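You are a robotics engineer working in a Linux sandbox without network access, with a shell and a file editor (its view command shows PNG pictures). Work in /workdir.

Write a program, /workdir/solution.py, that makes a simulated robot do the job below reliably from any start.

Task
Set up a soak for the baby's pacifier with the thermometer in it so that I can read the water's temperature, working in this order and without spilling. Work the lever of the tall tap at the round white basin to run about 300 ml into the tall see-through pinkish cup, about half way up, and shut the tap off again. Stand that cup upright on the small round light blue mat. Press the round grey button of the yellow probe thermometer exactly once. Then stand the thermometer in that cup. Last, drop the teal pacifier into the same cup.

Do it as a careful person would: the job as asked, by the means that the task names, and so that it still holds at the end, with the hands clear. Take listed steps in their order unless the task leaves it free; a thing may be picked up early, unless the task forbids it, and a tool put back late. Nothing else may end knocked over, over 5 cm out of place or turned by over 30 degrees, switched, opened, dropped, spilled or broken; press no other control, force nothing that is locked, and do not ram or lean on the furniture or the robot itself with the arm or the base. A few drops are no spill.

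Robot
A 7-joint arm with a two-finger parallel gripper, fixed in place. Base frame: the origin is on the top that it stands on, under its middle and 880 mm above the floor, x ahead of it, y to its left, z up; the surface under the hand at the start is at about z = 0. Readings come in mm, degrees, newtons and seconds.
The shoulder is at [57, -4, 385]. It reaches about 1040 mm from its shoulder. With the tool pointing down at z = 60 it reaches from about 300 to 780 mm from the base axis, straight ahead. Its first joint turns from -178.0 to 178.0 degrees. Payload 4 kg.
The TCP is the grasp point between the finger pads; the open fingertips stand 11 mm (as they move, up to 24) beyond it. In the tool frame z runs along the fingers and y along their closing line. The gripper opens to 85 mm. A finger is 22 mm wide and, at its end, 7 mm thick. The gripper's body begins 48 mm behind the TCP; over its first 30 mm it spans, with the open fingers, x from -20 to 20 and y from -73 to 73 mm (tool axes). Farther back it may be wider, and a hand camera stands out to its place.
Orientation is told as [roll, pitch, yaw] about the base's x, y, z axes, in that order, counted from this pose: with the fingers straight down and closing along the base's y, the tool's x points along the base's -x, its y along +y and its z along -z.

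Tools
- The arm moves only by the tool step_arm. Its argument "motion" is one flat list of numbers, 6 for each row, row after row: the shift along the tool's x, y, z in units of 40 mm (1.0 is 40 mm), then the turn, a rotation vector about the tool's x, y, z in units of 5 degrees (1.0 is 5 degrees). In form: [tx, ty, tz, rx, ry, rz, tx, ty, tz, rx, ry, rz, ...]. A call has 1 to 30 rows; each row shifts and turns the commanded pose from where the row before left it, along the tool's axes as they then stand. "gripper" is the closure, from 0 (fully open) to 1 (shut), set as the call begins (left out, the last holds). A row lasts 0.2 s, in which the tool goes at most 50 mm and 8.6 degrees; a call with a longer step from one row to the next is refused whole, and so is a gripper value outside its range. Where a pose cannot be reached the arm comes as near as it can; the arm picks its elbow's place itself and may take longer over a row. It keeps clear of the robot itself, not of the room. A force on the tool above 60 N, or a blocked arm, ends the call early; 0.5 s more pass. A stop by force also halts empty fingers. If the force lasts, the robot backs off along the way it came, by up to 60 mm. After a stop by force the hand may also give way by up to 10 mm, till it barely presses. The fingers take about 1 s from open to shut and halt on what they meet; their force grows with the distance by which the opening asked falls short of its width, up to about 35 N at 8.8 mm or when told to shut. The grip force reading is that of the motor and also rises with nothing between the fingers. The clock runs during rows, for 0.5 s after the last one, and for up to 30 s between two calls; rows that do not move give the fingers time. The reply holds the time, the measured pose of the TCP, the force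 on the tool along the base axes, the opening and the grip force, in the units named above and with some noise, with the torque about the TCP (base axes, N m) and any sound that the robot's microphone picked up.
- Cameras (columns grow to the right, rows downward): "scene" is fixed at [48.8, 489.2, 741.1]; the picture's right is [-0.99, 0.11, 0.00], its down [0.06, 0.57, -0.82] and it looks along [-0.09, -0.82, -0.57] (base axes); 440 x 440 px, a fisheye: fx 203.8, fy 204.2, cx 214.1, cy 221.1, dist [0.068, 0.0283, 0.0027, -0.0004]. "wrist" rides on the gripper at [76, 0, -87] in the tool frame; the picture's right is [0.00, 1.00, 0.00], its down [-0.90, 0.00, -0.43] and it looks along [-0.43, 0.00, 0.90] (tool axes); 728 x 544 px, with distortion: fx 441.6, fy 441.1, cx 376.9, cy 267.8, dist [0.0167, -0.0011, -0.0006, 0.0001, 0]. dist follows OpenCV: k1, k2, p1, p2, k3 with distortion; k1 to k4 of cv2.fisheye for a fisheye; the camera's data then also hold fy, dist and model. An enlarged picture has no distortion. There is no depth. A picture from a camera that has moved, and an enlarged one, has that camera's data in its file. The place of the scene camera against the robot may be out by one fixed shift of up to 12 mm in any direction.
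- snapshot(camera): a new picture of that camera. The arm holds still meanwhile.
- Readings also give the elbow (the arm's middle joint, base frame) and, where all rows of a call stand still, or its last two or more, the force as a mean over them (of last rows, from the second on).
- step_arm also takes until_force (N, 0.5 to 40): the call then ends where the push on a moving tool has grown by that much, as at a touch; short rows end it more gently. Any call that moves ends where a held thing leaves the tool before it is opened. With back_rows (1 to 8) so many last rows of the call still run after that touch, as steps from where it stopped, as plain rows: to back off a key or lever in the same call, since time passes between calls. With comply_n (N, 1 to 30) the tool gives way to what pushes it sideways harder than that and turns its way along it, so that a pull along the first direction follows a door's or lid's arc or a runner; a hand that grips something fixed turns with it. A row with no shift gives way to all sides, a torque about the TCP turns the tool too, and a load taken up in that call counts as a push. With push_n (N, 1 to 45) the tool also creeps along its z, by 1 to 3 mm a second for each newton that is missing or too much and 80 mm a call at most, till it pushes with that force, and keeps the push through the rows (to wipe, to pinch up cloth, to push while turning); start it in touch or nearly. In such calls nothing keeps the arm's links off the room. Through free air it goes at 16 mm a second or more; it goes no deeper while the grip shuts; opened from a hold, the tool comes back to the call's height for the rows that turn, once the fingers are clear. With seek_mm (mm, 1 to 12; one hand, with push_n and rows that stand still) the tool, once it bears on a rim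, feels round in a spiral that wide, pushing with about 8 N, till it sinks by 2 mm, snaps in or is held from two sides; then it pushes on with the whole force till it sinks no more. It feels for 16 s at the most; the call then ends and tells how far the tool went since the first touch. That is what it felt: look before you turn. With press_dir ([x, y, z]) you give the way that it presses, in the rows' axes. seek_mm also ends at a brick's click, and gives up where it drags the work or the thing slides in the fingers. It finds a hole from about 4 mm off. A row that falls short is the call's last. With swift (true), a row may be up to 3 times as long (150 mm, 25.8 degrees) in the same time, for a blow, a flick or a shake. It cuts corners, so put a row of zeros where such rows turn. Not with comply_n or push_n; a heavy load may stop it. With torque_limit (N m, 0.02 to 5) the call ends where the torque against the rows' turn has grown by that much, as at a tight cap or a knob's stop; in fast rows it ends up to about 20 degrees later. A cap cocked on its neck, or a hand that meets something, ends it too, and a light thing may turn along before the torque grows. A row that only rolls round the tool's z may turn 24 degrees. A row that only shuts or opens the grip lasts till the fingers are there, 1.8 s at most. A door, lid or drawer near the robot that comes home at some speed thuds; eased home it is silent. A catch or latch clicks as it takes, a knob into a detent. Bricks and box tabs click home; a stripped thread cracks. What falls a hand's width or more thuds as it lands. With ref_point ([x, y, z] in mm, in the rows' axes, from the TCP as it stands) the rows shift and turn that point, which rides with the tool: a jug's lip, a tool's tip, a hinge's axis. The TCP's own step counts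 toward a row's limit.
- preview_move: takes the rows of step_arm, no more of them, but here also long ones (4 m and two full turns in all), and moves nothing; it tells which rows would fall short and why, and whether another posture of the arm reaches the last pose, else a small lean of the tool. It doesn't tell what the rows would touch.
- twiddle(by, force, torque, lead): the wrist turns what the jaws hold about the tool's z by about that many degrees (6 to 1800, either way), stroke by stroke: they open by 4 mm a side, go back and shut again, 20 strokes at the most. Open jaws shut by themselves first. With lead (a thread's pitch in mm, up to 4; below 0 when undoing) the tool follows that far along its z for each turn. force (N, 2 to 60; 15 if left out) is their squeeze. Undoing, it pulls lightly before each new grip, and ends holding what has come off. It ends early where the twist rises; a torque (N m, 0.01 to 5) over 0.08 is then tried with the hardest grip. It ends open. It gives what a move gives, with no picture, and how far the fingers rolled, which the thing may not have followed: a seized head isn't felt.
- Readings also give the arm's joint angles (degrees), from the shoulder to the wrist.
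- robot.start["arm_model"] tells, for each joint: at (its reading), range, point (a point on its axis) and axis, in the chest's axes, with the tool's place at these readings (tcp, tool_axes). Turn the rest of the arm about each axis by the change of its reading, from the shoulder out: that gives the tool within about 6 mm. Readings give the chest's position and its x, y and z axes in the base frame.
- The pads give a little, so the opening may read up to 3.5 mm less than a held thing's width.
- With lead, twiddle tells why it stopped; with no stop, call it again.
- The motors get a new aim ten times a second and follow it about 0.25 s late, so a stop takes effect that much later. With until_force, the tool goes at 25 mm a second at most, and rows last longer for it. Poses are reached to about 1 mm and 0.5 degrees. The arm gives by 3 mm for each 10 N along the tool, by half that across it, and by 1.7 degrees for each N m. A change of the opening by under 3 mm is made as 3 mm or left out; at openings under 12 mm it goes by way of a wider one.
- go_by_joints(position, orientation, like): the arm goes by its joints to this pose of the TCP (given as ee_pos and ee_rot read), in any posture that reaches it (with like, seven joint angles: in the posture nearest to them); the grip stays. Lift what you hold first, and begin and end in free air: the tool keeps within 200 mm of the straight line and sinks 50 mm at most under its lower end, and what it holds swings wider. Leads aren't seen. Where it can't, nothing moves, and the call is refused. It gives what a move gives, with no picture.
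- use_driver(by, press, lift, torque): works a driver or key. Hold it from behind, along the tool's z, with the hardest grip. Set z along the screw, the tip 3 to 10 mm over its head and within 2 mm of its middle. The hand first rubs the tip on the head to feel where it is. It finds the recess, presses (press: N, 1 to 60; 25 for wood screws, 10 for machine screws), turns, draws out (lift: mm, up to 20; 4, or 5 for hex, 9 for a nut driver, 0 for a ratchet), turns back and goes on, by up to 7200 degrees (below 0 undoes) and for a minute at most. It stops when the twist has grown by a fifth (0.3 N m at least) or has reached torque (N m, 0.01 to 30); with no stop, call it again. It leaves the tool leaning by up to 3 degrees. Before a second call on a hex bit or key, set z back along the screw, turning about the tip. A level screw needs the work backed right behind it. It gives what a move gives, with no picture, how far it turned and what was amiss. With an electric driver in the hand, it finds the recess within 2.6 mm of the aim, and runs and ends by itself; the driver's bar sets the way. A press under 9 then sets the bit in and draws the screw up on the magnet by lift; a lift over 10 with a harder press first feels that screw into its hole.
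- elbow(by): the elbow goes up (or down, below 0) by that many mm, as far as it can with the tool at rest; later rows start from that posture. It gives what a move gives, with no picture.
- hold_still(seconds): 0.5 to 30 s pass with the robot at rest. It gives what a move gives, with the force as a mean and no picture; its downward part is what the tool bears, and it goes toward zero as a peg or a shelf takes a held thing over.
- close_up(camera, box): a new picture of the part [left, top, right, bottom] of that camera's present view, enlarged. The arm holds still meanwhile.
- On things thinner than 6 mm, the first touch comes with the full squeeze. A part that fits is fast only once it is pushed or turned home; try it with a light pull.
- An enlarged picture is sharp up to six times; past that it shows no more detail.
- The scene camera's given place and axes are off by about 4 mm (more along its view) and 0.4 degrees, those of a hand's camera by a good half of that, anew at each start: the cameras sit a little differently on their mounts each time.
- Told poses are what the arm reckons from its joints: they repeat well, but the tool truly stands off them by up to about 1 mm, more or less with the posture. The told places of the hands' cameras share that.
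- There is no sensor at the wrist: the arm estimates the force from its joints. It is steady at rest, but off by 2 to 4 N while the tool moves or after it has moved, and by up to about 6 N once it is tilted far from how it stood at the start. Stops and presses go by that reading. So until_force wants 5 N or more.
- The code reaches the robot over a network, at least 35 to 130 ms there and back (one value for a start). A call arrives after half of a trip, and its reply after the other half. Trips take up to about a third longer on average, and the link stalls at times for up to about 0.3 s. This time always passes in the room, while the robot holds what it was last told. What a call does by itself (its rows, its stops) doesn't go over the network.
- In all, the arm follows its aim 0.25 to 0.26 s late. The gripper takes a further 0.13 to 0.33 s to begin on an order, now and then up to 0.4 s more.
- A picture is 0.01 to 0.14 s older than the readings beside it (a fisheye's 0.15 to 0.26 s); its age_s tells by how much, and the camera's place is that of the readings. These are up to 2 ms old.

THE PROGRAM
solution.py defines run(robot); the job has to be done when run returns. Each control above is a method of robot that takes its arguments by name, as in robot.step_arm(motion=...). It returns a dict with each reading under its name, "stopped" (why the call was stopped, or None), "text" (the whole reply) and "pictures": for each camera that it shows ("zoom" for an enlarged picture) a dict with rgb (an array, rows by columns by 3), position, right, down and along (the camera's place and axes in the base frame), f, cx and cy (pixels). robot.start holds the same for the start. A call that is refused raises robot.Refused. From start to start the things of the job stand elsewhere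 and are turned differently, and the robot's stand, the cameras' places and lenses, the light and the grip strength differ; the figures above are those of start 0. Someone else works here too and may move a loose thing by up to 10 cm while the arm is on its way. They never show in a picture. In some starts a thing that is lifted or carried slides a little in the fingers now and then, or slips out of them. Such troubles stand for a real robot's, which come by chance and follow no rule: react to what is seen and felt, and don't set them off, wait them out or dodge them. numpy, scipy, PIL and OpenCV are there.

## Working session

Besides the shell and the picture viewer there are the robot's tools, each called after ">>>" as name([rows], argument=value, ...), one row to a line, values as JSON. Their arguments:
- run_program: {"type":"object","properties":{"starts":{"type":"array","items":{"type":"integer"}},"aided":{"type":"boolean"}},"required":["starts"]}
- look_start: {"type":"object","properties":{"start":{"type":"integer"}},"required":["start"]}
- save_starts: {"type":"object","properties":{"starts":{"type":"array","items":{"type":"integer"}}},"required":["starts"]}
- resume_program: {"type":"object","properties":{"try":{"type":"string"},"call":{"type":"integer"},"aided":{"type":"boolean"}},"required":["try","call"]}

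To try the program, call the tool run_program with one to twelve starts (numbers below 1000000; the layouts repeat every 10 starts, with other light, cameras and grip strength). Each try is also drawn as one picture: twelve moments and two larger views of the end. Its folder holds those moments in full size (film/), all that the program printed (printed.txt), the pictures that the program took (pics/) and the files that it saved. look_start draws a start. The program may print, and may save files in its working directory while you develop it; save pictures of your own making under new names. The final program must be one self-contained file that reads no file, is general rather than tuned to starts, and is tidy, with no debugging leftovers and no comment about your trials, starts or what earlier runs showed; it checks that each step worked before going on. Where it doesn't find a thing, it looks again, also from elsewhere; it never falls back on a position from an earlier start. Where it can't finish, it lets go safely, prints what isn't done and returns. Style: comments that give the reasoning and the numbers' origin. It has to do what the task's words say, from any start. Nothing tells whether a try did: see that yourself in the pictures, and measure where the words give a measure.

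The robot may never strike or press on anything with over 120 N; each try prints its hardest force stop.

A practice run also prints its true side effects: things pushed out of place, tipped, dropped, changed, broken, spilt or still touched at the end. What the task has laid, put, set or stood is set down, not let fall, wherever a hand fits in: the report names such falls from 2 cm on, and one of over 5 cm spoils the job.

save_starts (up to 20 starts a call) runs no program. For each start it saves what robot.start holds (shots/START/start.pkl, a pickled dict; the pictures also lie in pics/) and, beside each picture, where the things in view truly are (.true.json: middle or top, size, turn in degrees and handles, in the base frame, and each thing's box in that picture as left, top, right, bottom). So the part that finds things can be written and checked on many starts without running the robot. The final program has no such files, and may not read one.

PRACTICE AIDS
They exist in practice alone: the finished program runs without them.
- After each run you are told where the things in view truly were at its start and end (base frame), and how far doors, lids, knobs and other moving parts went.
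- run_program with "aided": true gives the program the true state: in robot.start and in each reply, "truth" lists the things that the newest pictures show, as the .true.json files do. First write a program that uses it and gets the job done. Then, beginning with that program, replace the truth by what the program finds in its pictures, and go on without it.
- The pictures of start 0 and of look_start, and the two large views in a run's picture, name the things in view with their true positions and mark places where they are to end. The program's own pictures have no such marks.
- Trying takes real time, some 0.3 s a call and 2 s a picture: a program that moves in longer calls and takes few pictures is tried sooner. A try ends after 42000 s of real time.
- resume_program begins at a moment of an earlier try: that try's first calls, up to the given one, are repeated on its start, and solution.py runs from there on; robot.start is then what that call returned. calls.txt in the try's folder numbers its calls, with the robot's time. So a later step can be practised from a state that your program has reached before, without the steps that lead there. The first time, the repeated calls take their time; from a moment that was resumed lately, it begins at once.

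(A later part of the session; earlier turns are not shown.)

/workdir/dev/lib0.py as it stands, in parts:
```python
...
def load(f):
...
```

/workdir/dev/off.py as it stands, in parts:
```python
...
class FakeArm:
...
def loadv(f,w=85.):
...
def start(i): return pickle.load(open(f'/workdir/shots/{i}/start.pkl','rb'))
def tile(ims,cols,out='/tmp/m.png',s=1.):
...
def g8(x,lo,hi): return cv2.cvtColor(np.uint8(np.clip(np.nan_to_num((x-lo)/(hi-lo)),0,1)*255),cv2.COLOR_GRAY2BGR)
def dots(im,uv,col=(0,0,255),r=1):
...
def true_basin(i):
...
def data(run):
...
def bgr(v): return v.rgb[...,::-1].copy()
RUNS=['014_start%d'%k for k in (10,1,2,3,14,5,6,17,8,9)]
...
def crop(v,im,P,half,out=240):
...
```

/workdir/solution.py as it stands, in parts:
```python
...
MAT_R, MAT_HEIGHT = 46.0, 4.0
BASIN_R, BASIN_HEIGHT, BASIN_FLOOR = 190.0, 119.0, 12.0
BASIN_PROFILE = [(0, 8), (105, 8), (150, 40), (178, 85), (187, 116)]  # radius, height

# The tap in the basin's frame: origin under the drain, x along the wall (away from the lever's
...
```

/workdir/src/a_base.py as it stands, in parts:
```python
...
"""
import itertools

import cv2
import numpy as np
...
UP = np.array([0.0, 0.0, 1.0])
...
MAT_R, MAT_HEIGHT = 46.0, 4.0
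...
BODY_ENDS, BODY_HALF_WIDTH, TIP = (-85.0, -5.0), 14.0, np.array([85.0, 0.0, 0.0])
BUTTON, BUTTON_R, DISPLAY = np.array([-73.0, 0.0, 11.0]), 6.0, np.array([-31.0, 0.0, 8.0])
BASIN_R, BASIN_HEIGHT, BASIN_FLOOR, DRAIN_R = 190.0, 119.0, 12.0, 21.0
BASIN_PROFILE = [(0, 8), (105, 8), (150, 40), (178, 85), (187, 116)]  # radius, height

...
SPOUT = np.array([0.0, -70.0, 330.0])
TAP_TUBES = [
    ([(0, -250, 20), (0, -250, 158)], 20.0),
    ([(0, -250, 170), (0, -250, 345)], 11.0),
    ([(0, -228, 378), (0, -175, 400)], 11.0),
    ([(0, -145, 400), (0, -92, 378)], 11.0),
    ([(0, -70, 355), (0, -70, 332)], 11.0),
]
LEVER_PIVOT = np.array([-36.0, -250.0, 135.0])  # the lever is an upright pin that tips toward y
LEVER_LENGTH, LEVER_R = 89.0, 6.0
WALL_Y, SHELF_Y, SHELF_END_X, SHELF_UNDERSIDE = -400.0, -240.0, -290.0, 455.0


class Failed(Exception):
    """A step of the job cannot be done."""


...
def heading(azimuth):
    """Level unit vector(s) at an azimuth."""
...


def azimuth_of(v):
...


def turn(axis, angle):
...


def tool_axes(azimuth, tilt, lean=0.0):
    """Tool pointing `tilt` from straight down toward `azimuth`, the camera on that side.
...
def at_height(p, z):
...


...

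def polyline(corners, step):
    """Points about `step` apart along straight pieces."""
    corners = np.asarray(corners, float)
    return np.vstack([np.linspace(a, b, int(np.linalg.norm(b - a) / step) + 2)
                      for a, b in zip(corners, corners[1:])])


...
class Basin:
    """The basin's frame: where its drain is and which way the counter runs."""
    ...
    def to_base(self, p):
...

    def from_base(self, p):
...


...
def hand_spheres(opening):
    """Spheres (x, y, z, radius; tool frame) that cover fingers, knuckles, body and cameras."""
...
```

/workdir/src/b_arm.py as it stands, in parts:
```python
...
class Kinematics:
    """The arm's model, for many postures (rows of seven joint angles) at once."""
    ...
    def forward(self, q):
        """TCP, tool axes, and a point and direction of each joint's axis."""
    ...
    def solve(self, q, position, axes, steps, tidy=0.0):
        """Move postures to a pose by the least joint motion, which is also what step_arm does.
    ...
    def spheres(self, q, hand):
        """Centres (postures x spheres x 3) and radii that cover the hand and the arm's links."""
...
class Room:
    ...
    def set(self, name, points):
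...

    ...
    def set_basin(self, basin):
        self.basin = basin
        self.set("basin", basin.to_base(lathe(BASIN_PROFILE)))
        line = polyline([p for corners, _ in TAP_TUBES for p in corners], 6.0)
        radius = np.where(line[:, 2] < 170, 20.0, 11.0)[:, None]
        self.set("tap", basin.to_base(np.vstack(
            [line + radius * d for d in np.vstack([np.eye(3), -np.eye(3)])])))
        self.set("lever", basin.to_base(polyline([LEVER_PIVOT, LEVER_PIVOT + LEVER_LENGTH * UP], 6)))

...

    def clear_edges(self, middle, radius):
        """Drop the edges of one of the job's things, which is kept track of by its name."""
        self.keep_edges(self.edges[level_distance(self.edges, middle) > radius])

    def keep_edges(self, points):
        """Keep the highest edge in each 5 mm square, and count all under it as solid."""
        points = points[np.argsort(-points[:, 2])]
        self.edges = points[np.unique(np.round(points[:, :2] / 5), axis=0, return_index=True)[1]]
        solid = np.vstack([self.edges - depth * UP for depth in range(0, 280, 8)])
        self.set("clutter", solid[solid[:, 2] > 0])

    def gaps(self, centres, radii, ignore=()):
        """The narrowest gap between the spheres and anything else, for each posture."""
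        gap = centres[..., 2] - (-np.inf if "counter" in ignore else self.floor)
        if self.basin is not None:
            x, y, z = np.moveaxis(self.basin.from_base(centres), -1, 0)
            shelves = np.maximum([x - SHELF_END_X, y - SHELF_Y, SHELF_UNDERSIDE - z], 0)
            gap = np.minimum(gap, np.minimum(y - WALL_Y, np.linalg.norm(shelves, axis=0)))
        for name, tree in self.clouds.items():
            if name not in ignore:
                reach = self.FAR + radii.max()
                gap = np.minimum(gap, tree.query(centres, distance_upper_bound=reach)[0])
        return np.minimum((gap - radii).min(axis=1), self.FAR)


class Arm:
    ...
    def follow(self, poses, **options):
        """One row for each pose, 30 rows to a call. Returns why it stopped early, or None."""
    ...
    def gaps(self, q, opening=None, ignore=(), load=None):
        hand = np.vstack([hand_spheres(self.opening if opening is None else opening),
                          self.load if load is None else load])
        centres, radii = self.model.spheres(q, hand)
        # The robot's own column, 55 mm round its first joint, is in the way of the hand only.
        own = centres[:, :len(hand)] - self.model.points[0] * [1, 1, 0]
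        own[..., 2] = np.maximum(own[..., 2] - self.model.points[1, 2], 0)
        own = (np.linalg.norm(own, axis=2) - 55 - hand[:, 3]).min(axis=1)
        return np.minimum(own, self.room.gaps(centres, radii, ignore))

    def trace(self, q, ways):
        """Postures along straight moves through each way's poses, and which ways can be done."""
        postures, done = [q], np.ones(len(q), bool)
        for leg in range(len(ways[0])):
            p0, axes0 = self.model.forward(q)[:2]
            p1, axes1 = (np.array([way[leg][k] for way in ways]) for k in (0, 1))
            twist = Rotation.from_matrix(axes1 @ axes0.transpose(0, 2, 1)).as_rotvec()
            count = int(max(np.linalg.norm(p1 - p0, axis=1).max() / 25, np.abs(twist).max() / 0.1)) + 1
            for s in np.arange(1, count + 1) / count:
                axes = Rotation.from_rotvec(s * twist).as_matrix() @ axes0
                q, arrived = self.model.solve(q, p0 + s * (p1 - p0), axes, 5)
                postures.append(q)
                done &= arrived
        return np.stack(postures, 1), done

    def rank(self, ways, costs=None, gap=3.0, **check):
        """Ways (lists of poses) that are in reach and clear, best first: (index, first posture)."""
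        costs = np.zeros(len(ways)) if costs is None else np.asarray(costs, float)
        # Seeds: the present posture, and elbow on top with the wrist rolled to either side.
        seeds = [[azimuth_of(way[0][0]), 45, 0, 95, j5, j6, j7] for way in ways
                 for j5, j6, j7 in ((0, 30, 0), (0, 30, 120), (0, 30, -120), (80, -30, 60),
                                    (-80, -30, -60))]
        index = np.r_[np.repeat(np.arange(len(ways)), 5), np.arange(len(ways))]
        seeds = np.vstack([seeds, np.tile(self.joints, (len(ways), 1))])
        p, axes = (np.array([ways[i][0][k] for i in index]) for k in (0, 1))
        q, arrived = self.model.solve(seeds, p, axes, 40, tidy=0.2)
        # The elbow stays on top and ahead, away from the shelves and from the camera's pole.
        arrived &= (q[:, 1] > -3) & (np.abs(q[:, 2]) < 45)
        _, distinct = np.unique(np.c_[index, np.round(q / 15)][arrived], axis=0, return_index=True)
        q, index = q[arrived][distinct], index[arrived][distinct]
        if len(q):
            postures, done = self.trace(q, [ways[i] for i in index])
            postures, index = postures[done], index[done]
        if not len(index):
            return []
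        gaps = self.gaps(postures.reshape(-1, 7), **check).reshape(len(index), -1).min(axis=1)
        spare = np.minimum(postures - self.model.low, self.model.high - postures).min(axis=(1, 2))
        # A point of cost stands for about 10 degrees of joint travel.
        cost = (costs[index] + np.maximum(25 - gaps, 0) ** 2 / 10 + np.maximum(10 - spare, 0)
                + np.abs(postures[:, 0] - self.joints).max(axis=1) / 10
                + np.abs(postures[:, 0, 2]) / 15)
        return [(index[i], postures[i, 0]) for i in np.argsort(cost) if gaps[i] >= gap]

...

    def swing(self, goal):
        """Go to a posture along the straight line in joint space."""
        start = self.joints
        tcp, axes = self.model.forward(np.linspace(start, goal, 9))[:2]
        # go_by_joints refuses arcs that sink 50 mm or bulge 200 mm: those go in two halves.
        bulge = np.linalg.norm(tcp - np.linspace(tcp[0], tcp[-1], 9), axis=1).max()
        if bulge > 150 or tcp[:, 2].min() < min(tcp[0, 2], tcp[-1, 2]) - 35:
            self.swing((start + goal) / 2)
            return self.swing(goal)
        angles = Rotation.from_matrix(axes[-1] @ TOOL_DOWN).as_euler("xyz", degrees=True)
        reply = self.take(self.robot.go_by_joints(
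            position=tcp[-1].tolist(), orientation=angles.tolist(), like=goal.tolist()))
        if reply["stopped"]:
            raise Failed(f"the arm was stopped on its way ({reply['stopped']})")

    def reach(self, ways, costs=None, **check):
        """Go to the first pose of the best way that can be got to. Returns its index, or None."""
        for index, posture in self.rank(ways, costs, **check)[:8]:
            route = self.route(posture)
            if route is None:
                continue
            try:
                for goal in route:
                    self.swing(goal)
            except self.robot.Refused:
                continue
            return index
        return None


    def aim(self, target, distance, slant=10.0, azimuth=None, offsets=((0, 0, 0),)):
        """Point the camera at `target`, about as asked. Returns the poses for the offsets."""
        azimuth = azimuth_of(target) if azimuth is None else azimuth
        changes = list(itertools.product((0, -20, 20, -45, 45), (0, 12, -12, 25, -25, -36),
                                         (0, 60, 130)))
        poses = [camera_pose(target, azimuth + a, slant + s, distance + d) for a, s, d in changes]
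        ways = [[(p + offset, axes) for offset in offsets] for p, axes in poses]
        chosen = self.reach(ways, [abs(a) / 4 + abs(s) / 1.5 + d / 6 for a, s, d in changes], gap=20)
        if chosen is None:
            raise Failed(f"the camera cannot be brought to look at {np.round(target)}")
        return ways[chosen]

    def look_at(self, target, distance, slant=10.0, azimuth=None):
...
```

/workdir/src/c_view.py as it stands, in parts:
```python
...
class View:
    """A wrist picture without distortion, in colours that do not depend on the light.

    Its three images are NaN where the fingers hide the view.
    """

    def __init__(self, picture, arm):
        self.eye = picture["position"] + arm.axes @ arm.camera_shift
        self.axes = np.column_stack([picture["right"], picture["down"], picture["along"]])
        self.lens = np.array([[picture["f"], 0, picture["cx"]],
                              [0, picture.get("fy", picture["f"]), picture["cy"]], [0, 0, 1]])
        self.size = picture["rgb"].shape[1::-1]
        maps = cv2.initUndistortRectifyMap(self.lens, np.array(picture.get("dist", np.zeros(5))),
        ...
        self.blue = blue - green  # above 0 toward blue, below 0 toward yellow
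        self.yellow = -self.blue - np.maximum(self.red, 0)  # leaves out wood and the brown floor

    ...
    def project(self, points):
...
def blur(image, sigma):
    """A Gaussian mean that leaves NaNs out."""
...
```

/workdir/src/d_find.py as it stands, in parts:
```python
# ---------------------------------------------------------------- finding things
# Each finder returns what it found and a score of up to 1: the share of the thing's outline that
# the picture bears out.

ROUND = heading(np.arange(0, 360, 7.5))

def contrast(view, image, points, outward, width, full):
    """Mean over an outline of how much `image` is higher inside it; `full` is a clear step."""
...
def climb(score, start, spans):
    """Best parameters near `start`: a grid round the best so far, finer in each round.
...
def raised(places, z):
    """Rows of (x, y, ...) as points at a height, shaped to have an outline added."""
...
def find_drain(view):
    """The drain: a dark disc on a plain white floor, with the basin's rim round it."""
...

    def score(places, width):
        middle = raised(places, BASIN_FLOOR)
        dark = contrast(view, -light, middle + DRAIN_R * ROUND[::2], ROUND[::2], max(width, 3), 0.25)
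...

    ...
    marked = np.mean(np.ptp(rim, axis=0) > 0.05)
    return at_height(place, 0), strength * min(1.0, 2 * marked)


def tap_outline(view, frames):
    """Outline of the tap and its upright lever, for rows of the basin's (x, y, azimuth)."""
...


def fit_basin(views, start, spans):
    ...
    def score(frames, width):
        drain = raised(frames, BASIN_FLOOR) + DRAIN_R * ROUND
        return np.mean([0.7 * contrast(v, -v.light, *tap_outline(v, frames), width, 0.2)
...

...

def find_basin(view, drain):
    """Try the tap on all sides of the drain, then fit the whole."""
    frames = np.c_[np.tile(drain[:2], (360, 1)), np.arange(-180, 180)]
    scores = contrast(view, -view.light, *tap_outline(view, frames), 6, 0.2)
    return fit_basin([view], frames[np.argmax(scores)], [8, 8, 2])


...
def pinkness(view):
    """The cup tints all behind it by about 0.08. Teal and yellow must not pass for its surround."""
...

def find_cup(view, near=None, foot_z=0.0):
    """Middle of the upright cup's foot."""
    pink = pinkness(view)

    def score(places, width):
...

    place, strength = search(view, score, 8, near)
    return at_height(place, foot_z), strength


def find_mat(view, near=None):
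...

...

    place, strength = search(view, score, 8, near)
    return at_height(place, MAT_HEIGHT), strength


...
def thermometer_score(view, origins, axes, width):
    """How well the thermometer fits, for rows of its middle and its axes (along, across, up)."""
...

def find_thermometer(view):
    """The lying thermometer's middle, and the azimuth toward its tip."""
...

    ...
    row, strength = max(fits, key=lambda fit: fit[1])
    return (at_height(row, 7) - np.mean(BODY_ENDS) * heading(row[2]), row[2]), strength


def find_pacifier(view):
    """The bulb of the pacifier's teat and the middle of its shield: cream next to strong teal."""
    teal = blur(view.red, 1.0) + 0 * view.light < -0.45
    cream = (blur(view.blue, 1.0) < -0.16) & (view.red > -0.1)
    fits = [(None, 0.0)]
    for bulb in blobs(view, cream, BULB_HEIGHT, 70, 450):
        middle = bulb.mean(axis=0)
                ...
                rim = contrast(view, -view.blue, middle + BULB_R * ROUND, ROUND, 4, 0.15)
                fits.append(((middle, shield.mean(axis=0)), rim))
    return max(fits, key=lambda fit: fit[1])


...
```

View /tmp/m.png

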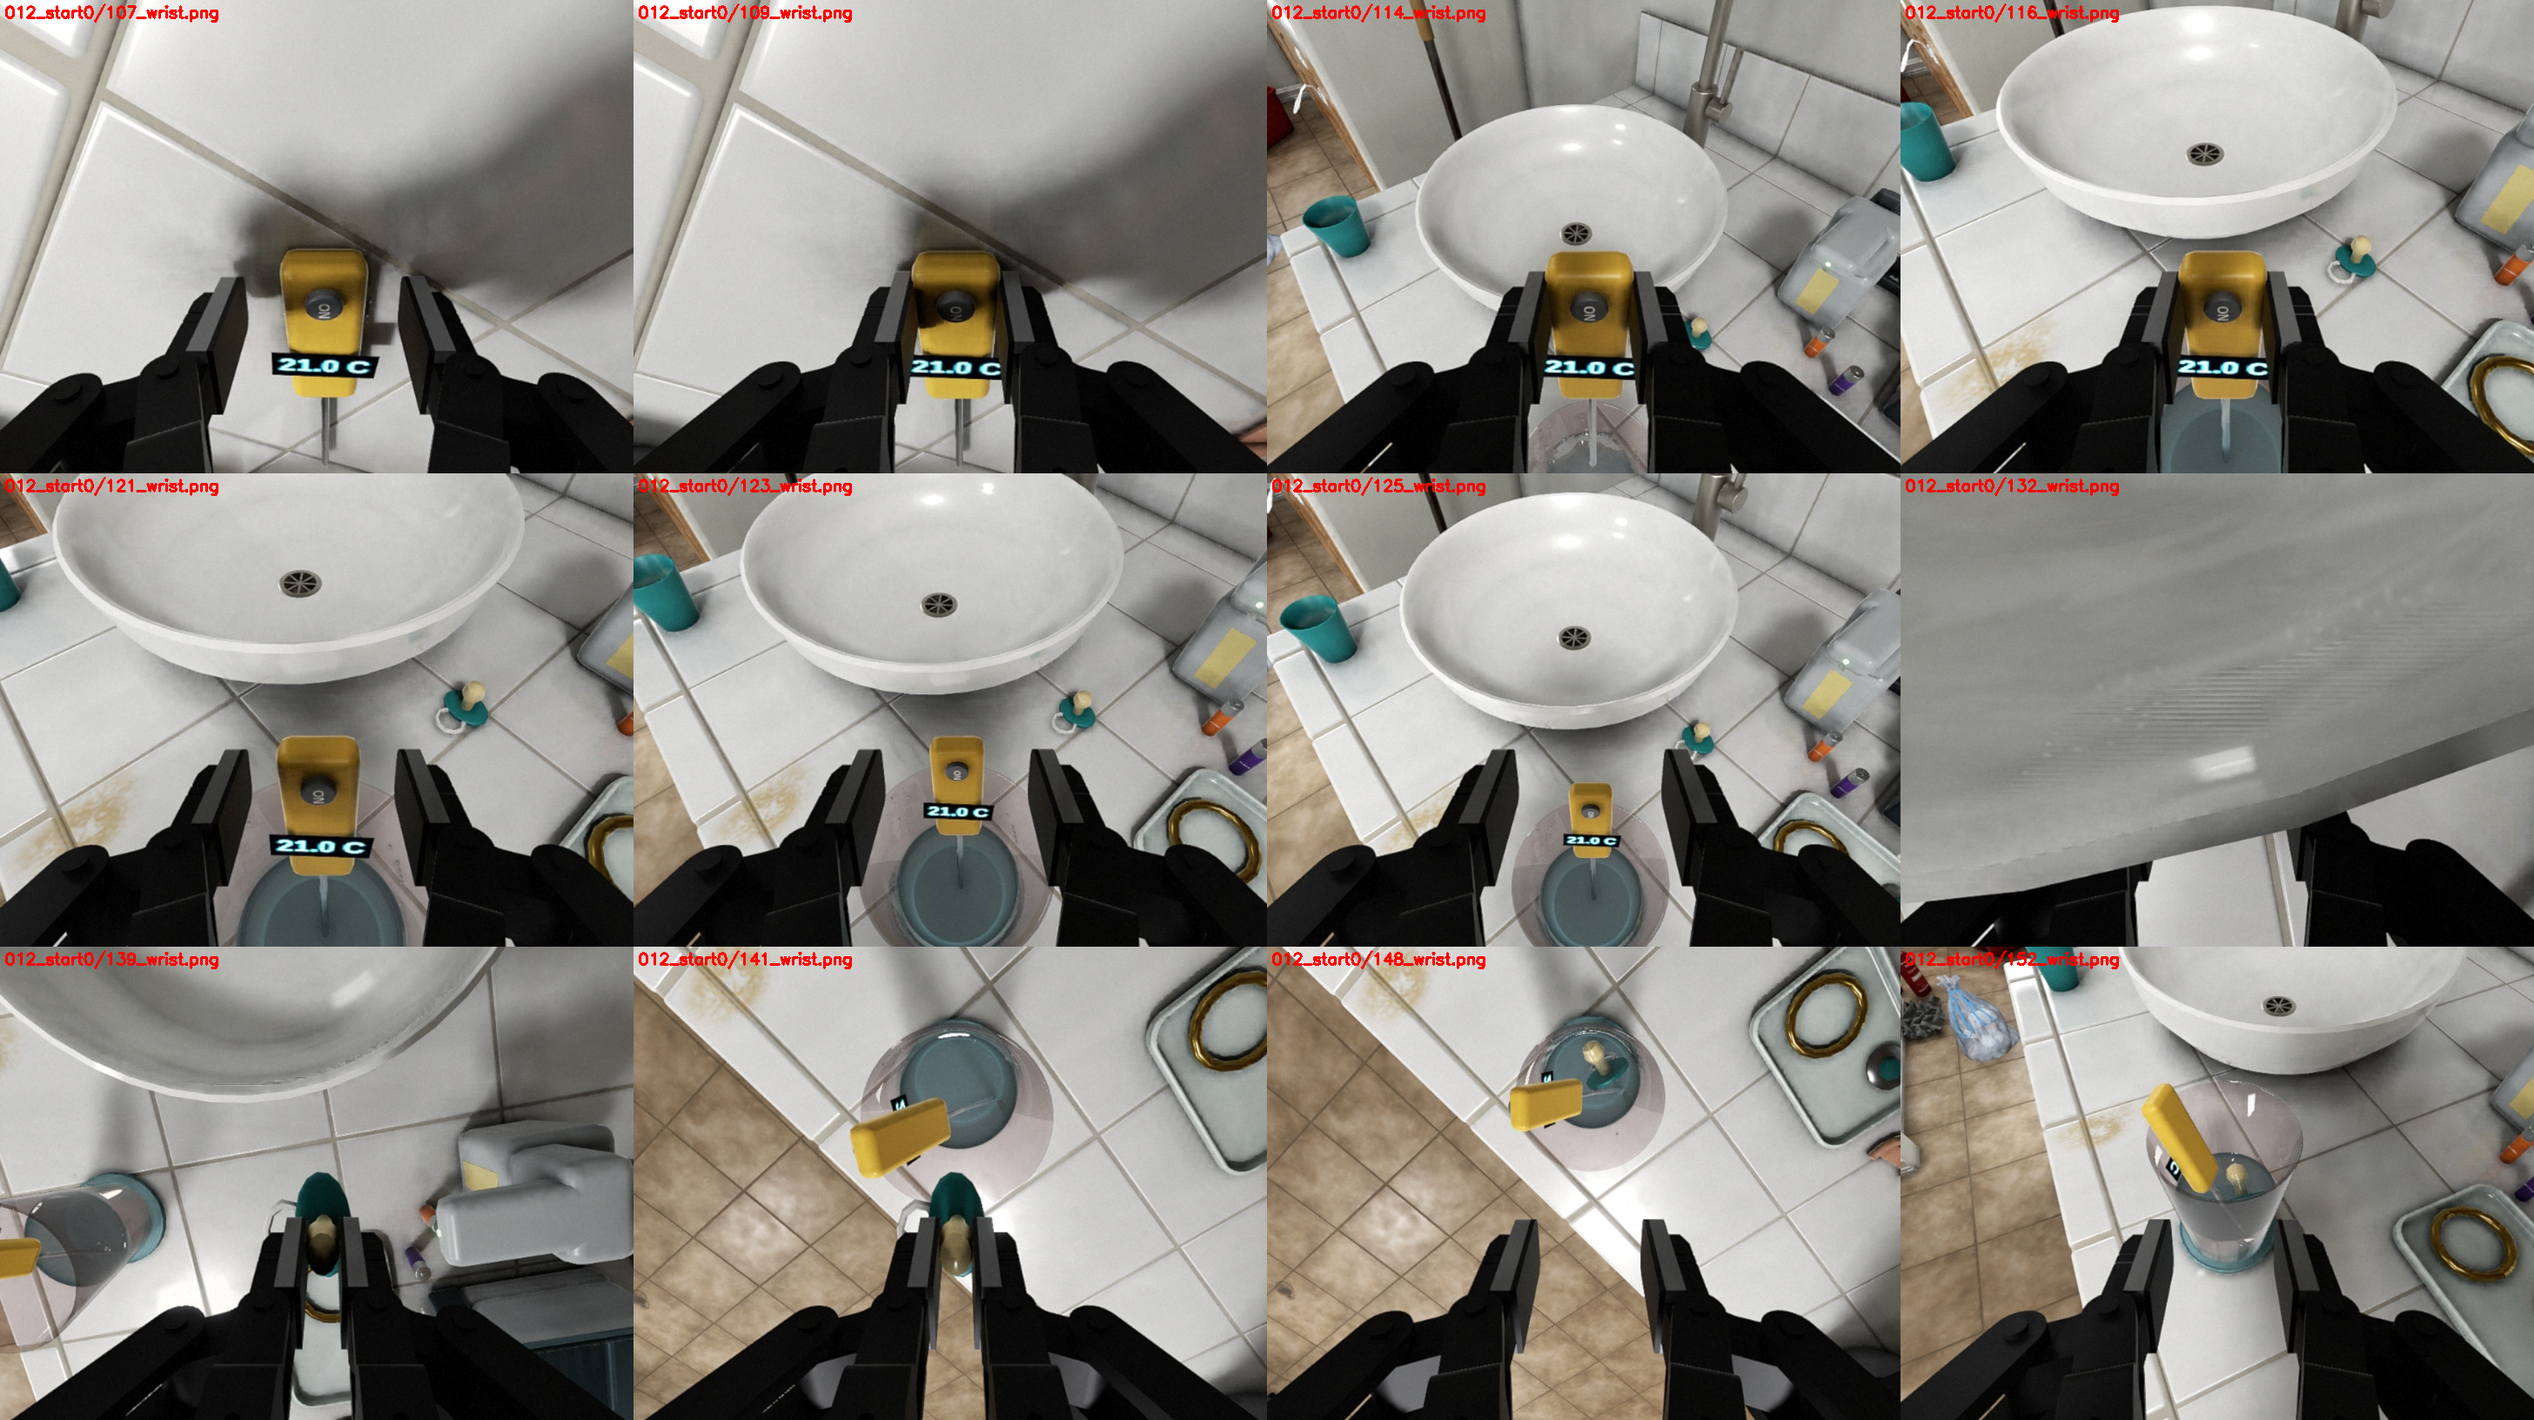

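```bash
cd /workdir; python3 - <<'E'
exec(open('/workdir/dev/off.py').read())
k=Kinematics(start(0))
q=np.linspace([65.5, 54.3, 68.4, 120.0, -66.8, -3.3, 2.0],[-20.5, 46.4, 4.8, 77.8, -10.6, 41.6, 20.3],12)
c,r=k.spheres(q,hand_spheres(50)); print(k.forward(q)[0]); d=np.linalg.norm(c-[655,-58,172],axis=2)-r; print(d.min(1),d.argmin(1))
E
ls runs/012_start0 runs/012_start0/film; cat runs/012_start0/calls.txt | tail -32
```

```text
[[ 618.3  -25.   292.5]
 [ 631.5  -33.   251.8]
 [ 640.5  -41.2  216.2]
 [ 646.7  -49.9  187. ]
 [ 651.2  -59.5  164.9]
 [ 655.1  -71.1  150.2]
 [ 658.7  -85.6  143. ]
 [ 662.1 -104.2  142.7]
 [ 664.9 -127.9  148.9]
 [ 666.3 -157.3  160.9]
 [ 665.2 -192.7  178. ]
 [ 660.2 -234.2  199.8]]
[112.2  70.6  37.7  22.9  21.4  13.5   2.2  -9.2  10.2  42.2  81.8 128.4] [ 0  0  0  0 16 17 18 18 18 18 18 18]
runs/012_start0:
calls.txt
film
film.png
pics
printed.txt
solution.py

runs/012_start0/film:
00_65s.png
01_72s.png
02_85s.png
03_92s.png
04_98s.png
05_105s.png
06_124s.png
07_131s.png
08_139s.png
09_146s.png
10_164s.png
11_165s.png
94 128.5 s step_arm
95 128.6 s snapshot
96 130.7 s step_arm
97 130.8 s snapshot
98 132.6 s step_arm
99 132.7 s snapshot
100 133.8 s step_arm
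101 133.9 s snapshot
102 138.6 s go_by_joints
103 138.8 s snapshot
104 140.0 s step_arm
105 140.1 s snapshot
106 142.4 s step_arm
107 142.5 s snapshot
108 144.7 s step_arm
109 144.8 s snapshot
110 146.2 s step_arm
111 146.3 s snapshot
112 148.4 s step_arm
113 148.5 s snapshot
114 150.7 s step_arm
115 150.8 s snapshot
116 155.1 s step_arm
117 155.2 s snapshot
118 157.4 s step_arm
119 157.5 s snapshot
120 159.7 s step_arm
121 159.8 s snapshot
122 164.4 s step_arm
123 164.5 s snapshot
124 164.6 s snapshot
125 164.8 s close_up
```

```bash
cd /workdir; cp -r src /tmp/src_bak1; python3 - <<'E'
import re
def sub(f,a,b,n=1):
    s=open(f).read(); assert s.count(a)>=1,(f,a); open(f,'w').write(s.replace(a,b) if n==0 else s.replace(a,b,n))
A='src/a_base.py'; B='src/b_arm.py'; D='src/d_find.py'
sub(A,"import itertools\n","import itertools\nfrom collections import namedtuple\n")
sub(A,"BASIN_R, BASIN_HEIGHT, BASIN_FLOOR, DRAIN_R = 190.0, 119.0, 12.0, 21.0\n","BASIN_R, BASIN_HEIGHT, BASIN_FLOOR = 190.0, 119.0, 12.0\nDRAIN_R, DRAIN_HEIGHT = 20.0, 10.0\n")
s=open(A).read()
i=s.index("TAP_TUBES = ["); j=s.index("class Failed")
s=s[:i]+'''TAP_TUBES = [
    ([(0, -250, 20), (0, -250, 158)], 20.0),
    ([(0, -250, 170), (0, -250, 345)], 10.5),
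    ([(0, -228, 379), (0, -175, 401.5)], 10.5),
    ([(0, -145, 401.5), (0, -92, 379)], 10.5),
    ([(0, -70, 355), (0, -70, 332)], 10.5),
]
# The lever is a pin that stands on its pivot when shut, and opens by tipping toward y.
LEVER_PIVOT, LEVER_PIN, LEVER_R = np.array([-35.0, -250.0, 135.0]), np.array([-6.5, 0.0, 89.0]), 6.0
WALL_Y = -385.0  # the front of the plugs in the wall
SHELVES = ((-np.inf, -np.inf, 455.0), (-335.0, -222.0, np.inf))  # opposite corners, basin's frame
ROBOT_FOOT = ((-np.inf, -215.0, -np.inf), (125.0, 215.0, 100.0))  # the same, in the base frame


'''+s[j:]
s=s.replace('''def polyline(corners, step):''','''def box_distance(points, box):
    return np.linalg.norm(points - np.clip(points, *box), axis=-1)


def polyline(corners, step):''')
open(A,'w').write(s)

sub(B,"[LEVER_PIVOT, LEVER_PIVOT + LEVER_LENGTH * UP]","[LEVER_PIVOT, LEVER_PIVOT + LEVER_PIN]")
s=open(B).read()
i=s.index("    def clear_edges"); j=s.index("    def keep_edges")
s=s[:i]+'''    def set_thing(self, name, points):
        """One of the job's things is kept track of by name, so its edges are not clutter."""
        self.set(name, points)
        own = ((cKDTree(points[:, :2]).query(self.edges[:, :2])[0] < 14)
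               & (self.edges[:, 2] < 1.3 * points[:, 2].max()))
        self.keep_edges(self.edges[~own])

'''+s[j:]
s=s.replace('''            x, y, z = np.moveaxis(self.basin.from_base(centres), -1, 0)
            shelves = np.maximum([x - SHELF_END_X, y - SHELF_Y, SHELF_UNDERSIDE - z], 0)
            gap = np.minimum(gap, np.minimum(y - WALL_Y, np.linalg.norm(shelves, axis=0)))
''','''            local = self.basin.from_base(centres)
            gap = np.minimum(gap, np.minimum(local[..., 1] - WALL_Y, box_distance(local, SHELVES)))
''')
s=s.replace('''        gap = centres[..., 2] - (-np.inf if "counter" in ignore else self.floor)''','''        gap = centres[..., 2] - self.floor''')
i=s.index("        # The robot's own column"); j=s.index("    def trace")
s=s[:i]+'''        # The robot's foot and its column, 55 mm round the first joint, are in the hand's way only.
        near = centres[:, :len(hand)]
        column = box_distance(near, (at_height(self.model.points[0], 0), self.model.points[1] * UP
                                     + at_height(self.model.points[0], 0))) - 55
        own = (np.minimum(column, box_distance(near, ROBOT_FOOT)) - hand[:, 3]).min(axis=1)
        return np.minimum(own, self.room.gaps(centres, radii, ignore))

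'''+s[j:]
i=s.index("    def rank("); j=s.index("    def swing")
s=s[:i]+'''    def postures_for(self, ways):
        """Distinct postures at the ways' first poses, and the index of each one's way."""
        # Seeds: the present posture, and elbow on top with the wrist rolled to either side.
        seeds = [[azimuth_of(way[0][0]), 45, 0, 95, j5, j6, j7] for way in ways
                 for j5, j6, j7 in ((0, 30, 0), (0, 30, 120), (0, 30, -120), (80, -30, 60),
                                    (-80, -30, -60))]
        index = np.r_[np.repeat(np.arange(len(ways)), 5), np.arange(len(ways))]
        seeds = np.vstack([seeds, np.tile(self.joints, (len(ways), 1))])
        p, axes = (np.array([ways[i][0][k] for i in index]) for k in (0, 1))
        q, arrived = self.model.solve(seeds, p, axes, 40, tidy=0.2)
        # The elbow stays on top and ahead, away from the shelves and from the camera's pole.
        arrived &= (q[:, 1] > -3) & (np.abs(q[:, 2]) < 45)
        _, distinct = np.unique(np.c_[index, np.round(q / 15)][arrived], axis=0, return_index=True)
        return q[arrived][distinct], index[arrived][distinct]

    def rank(self, q, index, ways, costs, gap=3.0, **check):
        """Of postures and their ways (lists of poses), those in reach and clear, the best first."""
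        if len(q):
            postures, done = self.trace(q, [ways[i] for i in index])
            postures, index = postures[done], index[done]
        if not len(index):
            return []
        gaps = self.gaps(postures.reshape(-1, 7), **check).reshape(len(index), -1).min(axis=1)
        spare = np.minimum(postures - self.model.low, self.model.high - postures).min(axis=(1, 2))
        # A point of cost stands for about 10 degrees of joint travel. An untwisted arm is
        # preferred, as it leaves room for the straight moves that follow.
        cost = (np.array(costs)[index] + np.maximum(25 - gaps, 0) ** 2 / 10 + np.maximum(10 - spare, 0)
                + np.abs(postures[:, 0] - self.joints).max(axis=1) / 10
                + np.abs(postures[:, 0, [2, 4]]).sum(axis=1) / 15)
        return [(index[i], postures[i, 0]) for i in np.argsort(cost) if gaps[i] >= gap]

    def route(self, goal):
        """Postures that lead to `goal` by clear straight lines in joint space, or None."""
        ends = np.array([self.joints, goal])
        end_points, end_gaps = self.model.forward(ends)[0], self.gaps(ends)

        def clear(q):
            # The gap may be as narrow as it is at either end, but has to widen from there to 30.
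            away = np.linalg.norm(self.model.forward(q)[0][:, None] - end_points, axis=2)
            return self.gaps(q) >= np.minimum((end_gaps - 4 + away / 10).min(axis=1), 30)

        def leg_clear(a, b):  # steps of 2 degrees are 25 mm at the hand
            return clear(np.linspace(a, b, int(np.abs(b - a).max() / 2) + 2)).all()

        if leg_clear(*ends):
            return [goal]
        for spread in (10, 20, 35):
            share = self.random.uniform(0.1, 0.9, (60, 1))
            vias = self.joints + share * (goal - self.joints) + self.random.normal(0, spread, (60, 7))
            vias[:, 1] -= spread  # a more upright upper arm lifts the hand
            vias = np.clip(vias, self.model.low + 5, self.model.high - 5)
            vias = vias[clear(vias) & (vias[:, 1] > -3)]
            for via in sorted(vias, key=lambda via: np.linalg.norm(via - ends, axis=1).sum()):
                if leg_clear(self.joints, via) and leg_clear(via, goal):
                    return [via, goal]
        return None

'''+s[j:]
i=s.index("    def reach("); j=s.index("    def aim(")
s=s[:i]+'''    def reach(self, ways, costs, purpose, **check):
        """Go to the first pose of the best way that can be got to, and return that way's index."""
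        for index, posture in self.rank(*self.postures_for(ways), ways, costs, **check)[:8]:
            route = self.route(posture)
            if route is None:
                continue
            try:
                for goal in route:
                    self.swing(goal)
            except self.robot.Refused:
                continue
            return index
        raise Failed(f"the arm has no clear way to {purpose}")

    def choose(self, ways, costs, purpose, **check):
        """The best way that straight moves can follow from here. These keep a held cup upright."""
        ranked = self.rank(np.tile(self.joints, (len(ways), 1)), np.arange(len(ways)), ways, costs, **check)
        if not ranked:
            raise Failed(f"the arm has no clear way to {purpose}")
        return ways[ranked[0][0]]

'''+s[j:]
s=s.replace('''        chosen = self.reach(ways, [abs(a) / 4 + abs(s) / 1.5 + d / 6 for a, s, d in changes], gap=20)
        if chosen is None:
            raise Failed(f"the camera cannot be brought to look at {np.round(target)}")
        return ways[chosen]
''','''        costs = [abs(a) / 4 + abs(s) / 1.5 + d / 6 for a, s, d in changes]
        return ways[self.reach(ways, costs, f"look at {np.round(target)}", gap=20)]
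''')
open(B,'w').write(s)

s=open(D).read()
s=s.replace('''# Each finder returns what it found and a score of up to 1: the share of the thing's outline that
# the picture bears out.

''','''# Each finder gives a score of up to 1: the share of the thing's outline that the picture bears out.

Sighting = namedtuple("Sighting", "place score azimuth", defaults=[0.0])
''')
s=s.replace("middle = raised(places, BASIN_FLOOR)","middle = raised(places, DRAIN_HEIGHT)").replace("raised(frames, BASIN_FLOOR)","raised(frames, DRAIN_HEIGHT)")
s=s.replace("    return at_height(place, 0), strength * min(1.0, 2 * marked)","    return Sighting(at_height(place, 0), strength * min(1.0, 2 * marked))")
i=s.index("def tap_outline"); j=s.index("def find_basin")
s=s[:i]+'''def tube_score(view, middle, along, radius, width):
    """Outline of tubes of brushed nickel, which is darker and yellower than wall and basin."""
    side = np.cross(along, middle - view.eye)
    side /= np.linalg.norm(side, axis=-1, keepdims=True)
    return np.mean([contrast(view, view.metal, middle + radius * s, s, width, 0.3) for s in (side, -side)], axis=0)


def tap_score(view, frames, width):
    """How well the tap above the basin's rim fits, for rows of the basin's (x, y, azimuth)."""
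    rods = TAP_TUBES[1:] + [(LEVER_PIVOT + np.outer([0.3, 0.95], LEVER_PIN), LEVER_R)]
    lines = [polyline(corners, 10.0) for corners, _ in rods]
    radii = np.vstack([np.full((len(line), 1), rod[1]) for line, rod in zip(lines, rods)])
    along = np.vstack([np.gradient(line, axis=0) for line in lines])
    axes = Rotation.from_euler("z", frames[:, 2:], degrees=True).as_matrix().transpose(0, 2, 1)
    return tube_score(view, raised(frames, 0) + np.vstack(lines) @ axes, along @ axes, radii, width)


def fit_basin(views, start, spans):
    """The basin's frame, from the drain and the tap."""
    def score(frames, width):
        drain = raised(frames, DRAIN_HEIGHT) + DRAIN_R * ROUND
        return np.mean([0.7 * tap_score(v, frames, width)
                        + 0.3 * contrast(v, -v.light, drain, ROUND, width, 0.3) for v in views], axis=0)

    frame, strength = climb(score, start, spans)
    return Basin(*frame), strength


'''+s[j:]
s=s.replace('''    scores = contrast(view, -view.light, *tap_outline(view, frames), 6, 0.2)
    return fit_basin([view], frames[np.argmax(scores)], [8, 8, 2])
''','''    return fit_basin([view], frames[np.argmax(tap_score(view, frames, 6))], [8, 8, 2])


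def find_lever(view, basin):
    """The lever's pivot and how far it is open. The tap's riser beside it shows what is upright."""
    riser, riser_r = basin.to_base(polyline(TAP_TUBES[1][0], 10.0)[:12]), TAP_TUBES[1][1]

    def score(rows, width):  # rows hold a shift away from the wall, and the angle
        shift = rows[:, None, :1] * basin.axes[:, 1]
        pins = Rotation.from_euler("x", -rows[:, 1:], degrees=True).apply(LEVER_PIN)[:, None] @ basin.axes.T
        pin = basin.to_base(LEVER_PIVOT) + shift + np.linspace(0.3, 0.95, 12)[:, None] * pins
        return (tube_score(view, riser + shift, UP, riser_r, width) + tube_score(view, pin, pins, LEVER_R, width)) / 2

    rows = np.array(list(itertools.product(np.arange(-10, 11, 2.0), np.arange(0, 46, 2.0))))
    (shift, angle), strength = climb(score, rows[np.argmax(score(rows, 3))], [3, 3])
    return Sighting(basin.to_base(LEVER_PIVOT + [0, shift, 0]), strength, angle)
''')
s=s.replace('"place score azimuth"','"place score angle"')
s=s.replace('''def find_cup(view, near=None, foot_z=0.0):
    """Middle of the upright cup's foot."""
    pink = pinkness(view)
''','''def find_cup(view, near=None):
    """Middle of the upright cup's foot, on the counter or as high as `near`."""
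    pink, foot_z = pinkness(view), 0.0 if near is None else near[2]
''')
s=s.replace("    return at_height(place, foot_z), strength","    return Sighting(at_height(place, foot_z), strength)")
s=s.replace("    return at_height(place, MAT_HEIGHT), strength","    return Sighting(at_height(place, MAT_HEIGHT), strength)")
s=s.replace("def find_thermometer(view):","def find_thermometer(view, near=None):")
s=s.replace("    return (at_height(row, 7) - np.mean(BODY_ENDS) * heading(row[2]), row[2]), strength","    return Sighting(at_height(row, 7) - np.mean(BODY_ENDS) * heading(row[2]), strength, row[2])")
s=s.replace('''def find_pacifier(view):
    """The bulb of the pacifier's teat and the middle of its shield: cream next to strong teal."""''','''def fit_held_thermometer(view, middle, axes):
    """The held thermometer's middle and axes. It can slide and turn only in the plane of the pads."""
    grip = middle + GRIP_AT * axes[:, 0]

    def poses(rows):  # shifts along it and out of its display, and a turn about the closing line
        turned = axes @ Rotation.from_euler("y", rows[:, 2:], degrees=True).as_matrix()
        return grip + rows[:, :2] @ axes[:, ::2].T - GRIP_AT * turned[..., 0], turned

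    row, strength = climb(lambda rows, width: thermometer_score(view, *poses(rows), width), np.zeros(3), [10, 8, 20])
    middles, turned = poses(row[None])
    return middles[0], turned[0], strength


def find_pacifier(view, near=None):
    """The bulb of the pacifier's teat: a round cream patch next to the strong teal of the shield."""''')
s=s.replace("    fits = [(None, 0.0)]\n    for bulb","    fits = [Sighting(np.zeros(3), 0.0)]\n    for bulb")
s=s.replace('''                fits.append(((middle, shield.mean(axis=0)), rim))
    return max(fits, key=lambda fit: fit[1])''','''                fits.append(Sighting(middle, rim))
    return max(fits, key=lambda fit: fit.score)''')
open(D,'w').write(s)
sub('src/c_view.py',"        self.yellow = -self.blue","        self.metal = -self.light - 4 * blur(self.blue, 1.0)\n        self.yellow = -self.blue")
sub('src/c_view.py',"Its three images are NaN","Its images are NaN")
sub(A,"BASIN_R, BASIN_HEIGHT","GRIP_AT = -70.0  # held near its end, it reaches the cup's floor with the fingers above the rim\nBASIN_R, BASIN_HEIGHT")
E
cat > dev/t9.py <<'E'
exec(open('/workdir/dev/off.py').read())
np.set_printoptions(precision=1,suppress=True)
for r in RUNS:
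    i,D=data(r); b=true_basin(i); t=time.time(); out=[]
    for v in D['survey'][-1:]+D['basin']:
        d=find_drain(v); f,s=find_basin(v,d.place); out.append('%.2f %s %.2f %.2f |'%(d.score,b.from_base(f.origin)[:2],f.azimuth-b.azimuth,s))
    f2,s2=fit_basin([v]+D['tap'],[*f.origin[:2],f.azimuth],[5,5,1.5])
    L=find_lever(D['lever'][0],f2)
    print(i,' '.join(out),b.from_base(f2.origin)[:2],'%.2f %.2f'%(f2.azimuth-b.azimuth,s2),'lever',b.from_base(L.place)-LEVER_PIVOT,'%.2f %.2f'%(L.angle,L.score),'t%.0f'%(time.time()-t))
for f,w in (('109',28.1),('114',28.1),('116',28.1)):
    v=loadv(f'runs/012_start0/pics/{f}_wrist.png',w); a=FakeArm(json.load(open(f'runs/012_start0/pics/{f}_wrist.json')),w)
    rel=tool_axes(37,-15).T@turn(UP,-143); o=np.array([-146.9,.6,60.5])-rel@TIP
    for d in ((0,0,0),(6,4,10),(-6,-4,-15)):
        ax=a.axes@rel@turn([0,1,0],d[2]); mid=a.position+a.axes@(o+rel@[GRIP_AT+d[0],0,d[1]])-GRIP_AT*ax[:,0]
        m,ax,s=fit_held_thermometer(v,mid,ax); print(f,a.axes.T@(m+ax@TIP-a.position),a.axes.T@(m+ax[:,0]*GRIP_AT-a.position),o+rel[:,0]*GRIP_AT,'%.2f'%s)
E
python3 dev/t9.py
```

```text
10 0.87 [1.6 3.8] 87.38 0.44 | 0.81 [ 5.1 -2.7] -0.01 0.85 | [ 4.1 -3.7] 0.02 0.81 lever [ 4.2 -1.4  0. ] 15.81 0.74 t1
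1 0.90 [-5.2  3.1] 99.90 0.47 | 0.87 [-1.5  2.9] 0.98 0.65 | [-0.6  2.4] 0.54 0.70 lever [1.8 1.5 0. ] 16.02 0.67 t1
2 0.85 [ 3.8 -3.2] 90.80 0.47 | 0.76 [-1.3 -1.7] 0.55 0.84 | [-1.6 -1.3] 0.63 0.84 lever [1.1 0.1 0. ] 21.99 0.63 t0
3 0.88 [-4.5  0.6] 1.18 0.76 | 0.87 [-2.3 -1.2] 0.99 0.68 | [-2.3  0. ] 0.56 0.76 lever [0.2 0.2 0. ] 16.00 0.69 t0
14 0.82 [-4.8 -3.8] -78.63 0.34 | 0.79 [-1.1 -1.7] 0.27 0.85 | [-1.1 -0.3] 0.11 0.85 lever [-0.6  0.2  0. ] 21.37 0.65 t1
5 0.87 [-0.9 -5.4] 1.12 0.68 | 0.89 [-5.   2.4] 1.14 0.58 | [-1.5  2.4] 0.92 0.71 lever [2.5 0.6 0. ] 16.55 0.65 t1
6 0.89 [-4.5 -5.7] 101.84 0.44 | 0.90 [0.  2.1] 0.75 0.69 | [0.5 1.9] 0.30 0.71 lever [ 1.8 -0.3  0. ] 16.18 0.66 t1
17 0.87 [-1.3  4.8] -0.36 0.53 | 0.87 [-2.7  0. ] 1.22 0.73 | [-3.2  0.8] 0.98 0.76 lever [ 1.1  0.1 -0. ] 15.65 0.67 t1
8 0.90 [-1.6  2. ] -114.71 0.37 | 0.79 [ 4.3 -1.2] -0.12 0.80 | [ 4.4 -3.1] -0.12 0.82 lever [ 3.9 -1.2  0. ] 16.36 0.66 t1
9 0.84 [-5.8  0.6] -0.02 0.46 | 0.82 [-2.  -1.1] 0.89 0.86 | [ 3.3 -1.9] -0.42 0.85 lever [ 1.4 -1.5  0. ] 15.18 0.69 t1
109 [-151.     0.6   65.6] [-1.5  0.6 24.7] [ 2.8  0.6 20.4] 0.45
109 [-154.     0.6   63.8] [-2.9  0.6 29.3] [ 2.8  0.6 20.4] 0.46
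109 [-149.8    0.6   66.2] [-0.7  0.6 23.5] [ 2.8  0.6 20.4] 0.46
114 [-148.3    0.6   66.8] [ 0.2  0.6 22.1] [ 2.8  0.6 20.4] 0.31
114 [-148.3    0.6   66.8] [ 0.1  0.6 22.1] [ 2.8  0.6 20.4] 0.31
114 [-143.8    0.6   64.7] [ 3.8  0.6 17.4] [ 2.8  0.6 20.4] 0.31
116 [-151.7    0.6   64.7] [-1.6  0.6 25.8] [ 2.8  0.6 20.4] 0.28
116 [-152.9    0.6   65.2] [-2.7  0.6 27.2] [ 2.8  0.6 20.4] 0.28
116 [-150.2    0.6   -5.5] [ 3.6  0.6 14. ] [ 2.8  0.6 20.4] 0.24
```

```bash
cd /workdir; cat > dev/t18.py <<'E'
exec(open('/workdir/dev/off.py').read())
ims=[]
for r in RUNS[:5]:
    i,D=data(r); b=true_basin(i); v=D['lever'][0]; P=b.to_base(LEVER_PIVOT+[0,0,65]); L=find_lever(v,b)
    for im in (bgr(v),g8(v.metal,0,2.5),g8(blur(v.blue,1),-.2,.05)):
        im=crop(v,im,P,70,300); k=150/(70*441/np.linalg.norm(v.eye-P))
        dots(im,(v.project(b.to_base(polyline([LEVER_PIVOT,LEVER_PIVOT+LEVER_PIN],10)))-v.project(P))*k+150,r=1.5)
        dots(im,(v.project(polyline([L.place,L.place+b.axes@turn([1,0,0],-L.angle)@LEVER_PIN],10))-v.project(P))*k+150,(0,255,0),r=1.5); ims.append(im)
tile([ims[3*a+c] for c in range(3) for a in range(5)],5)
E
python3 dev/t18.py
```

```text
(no output)
```

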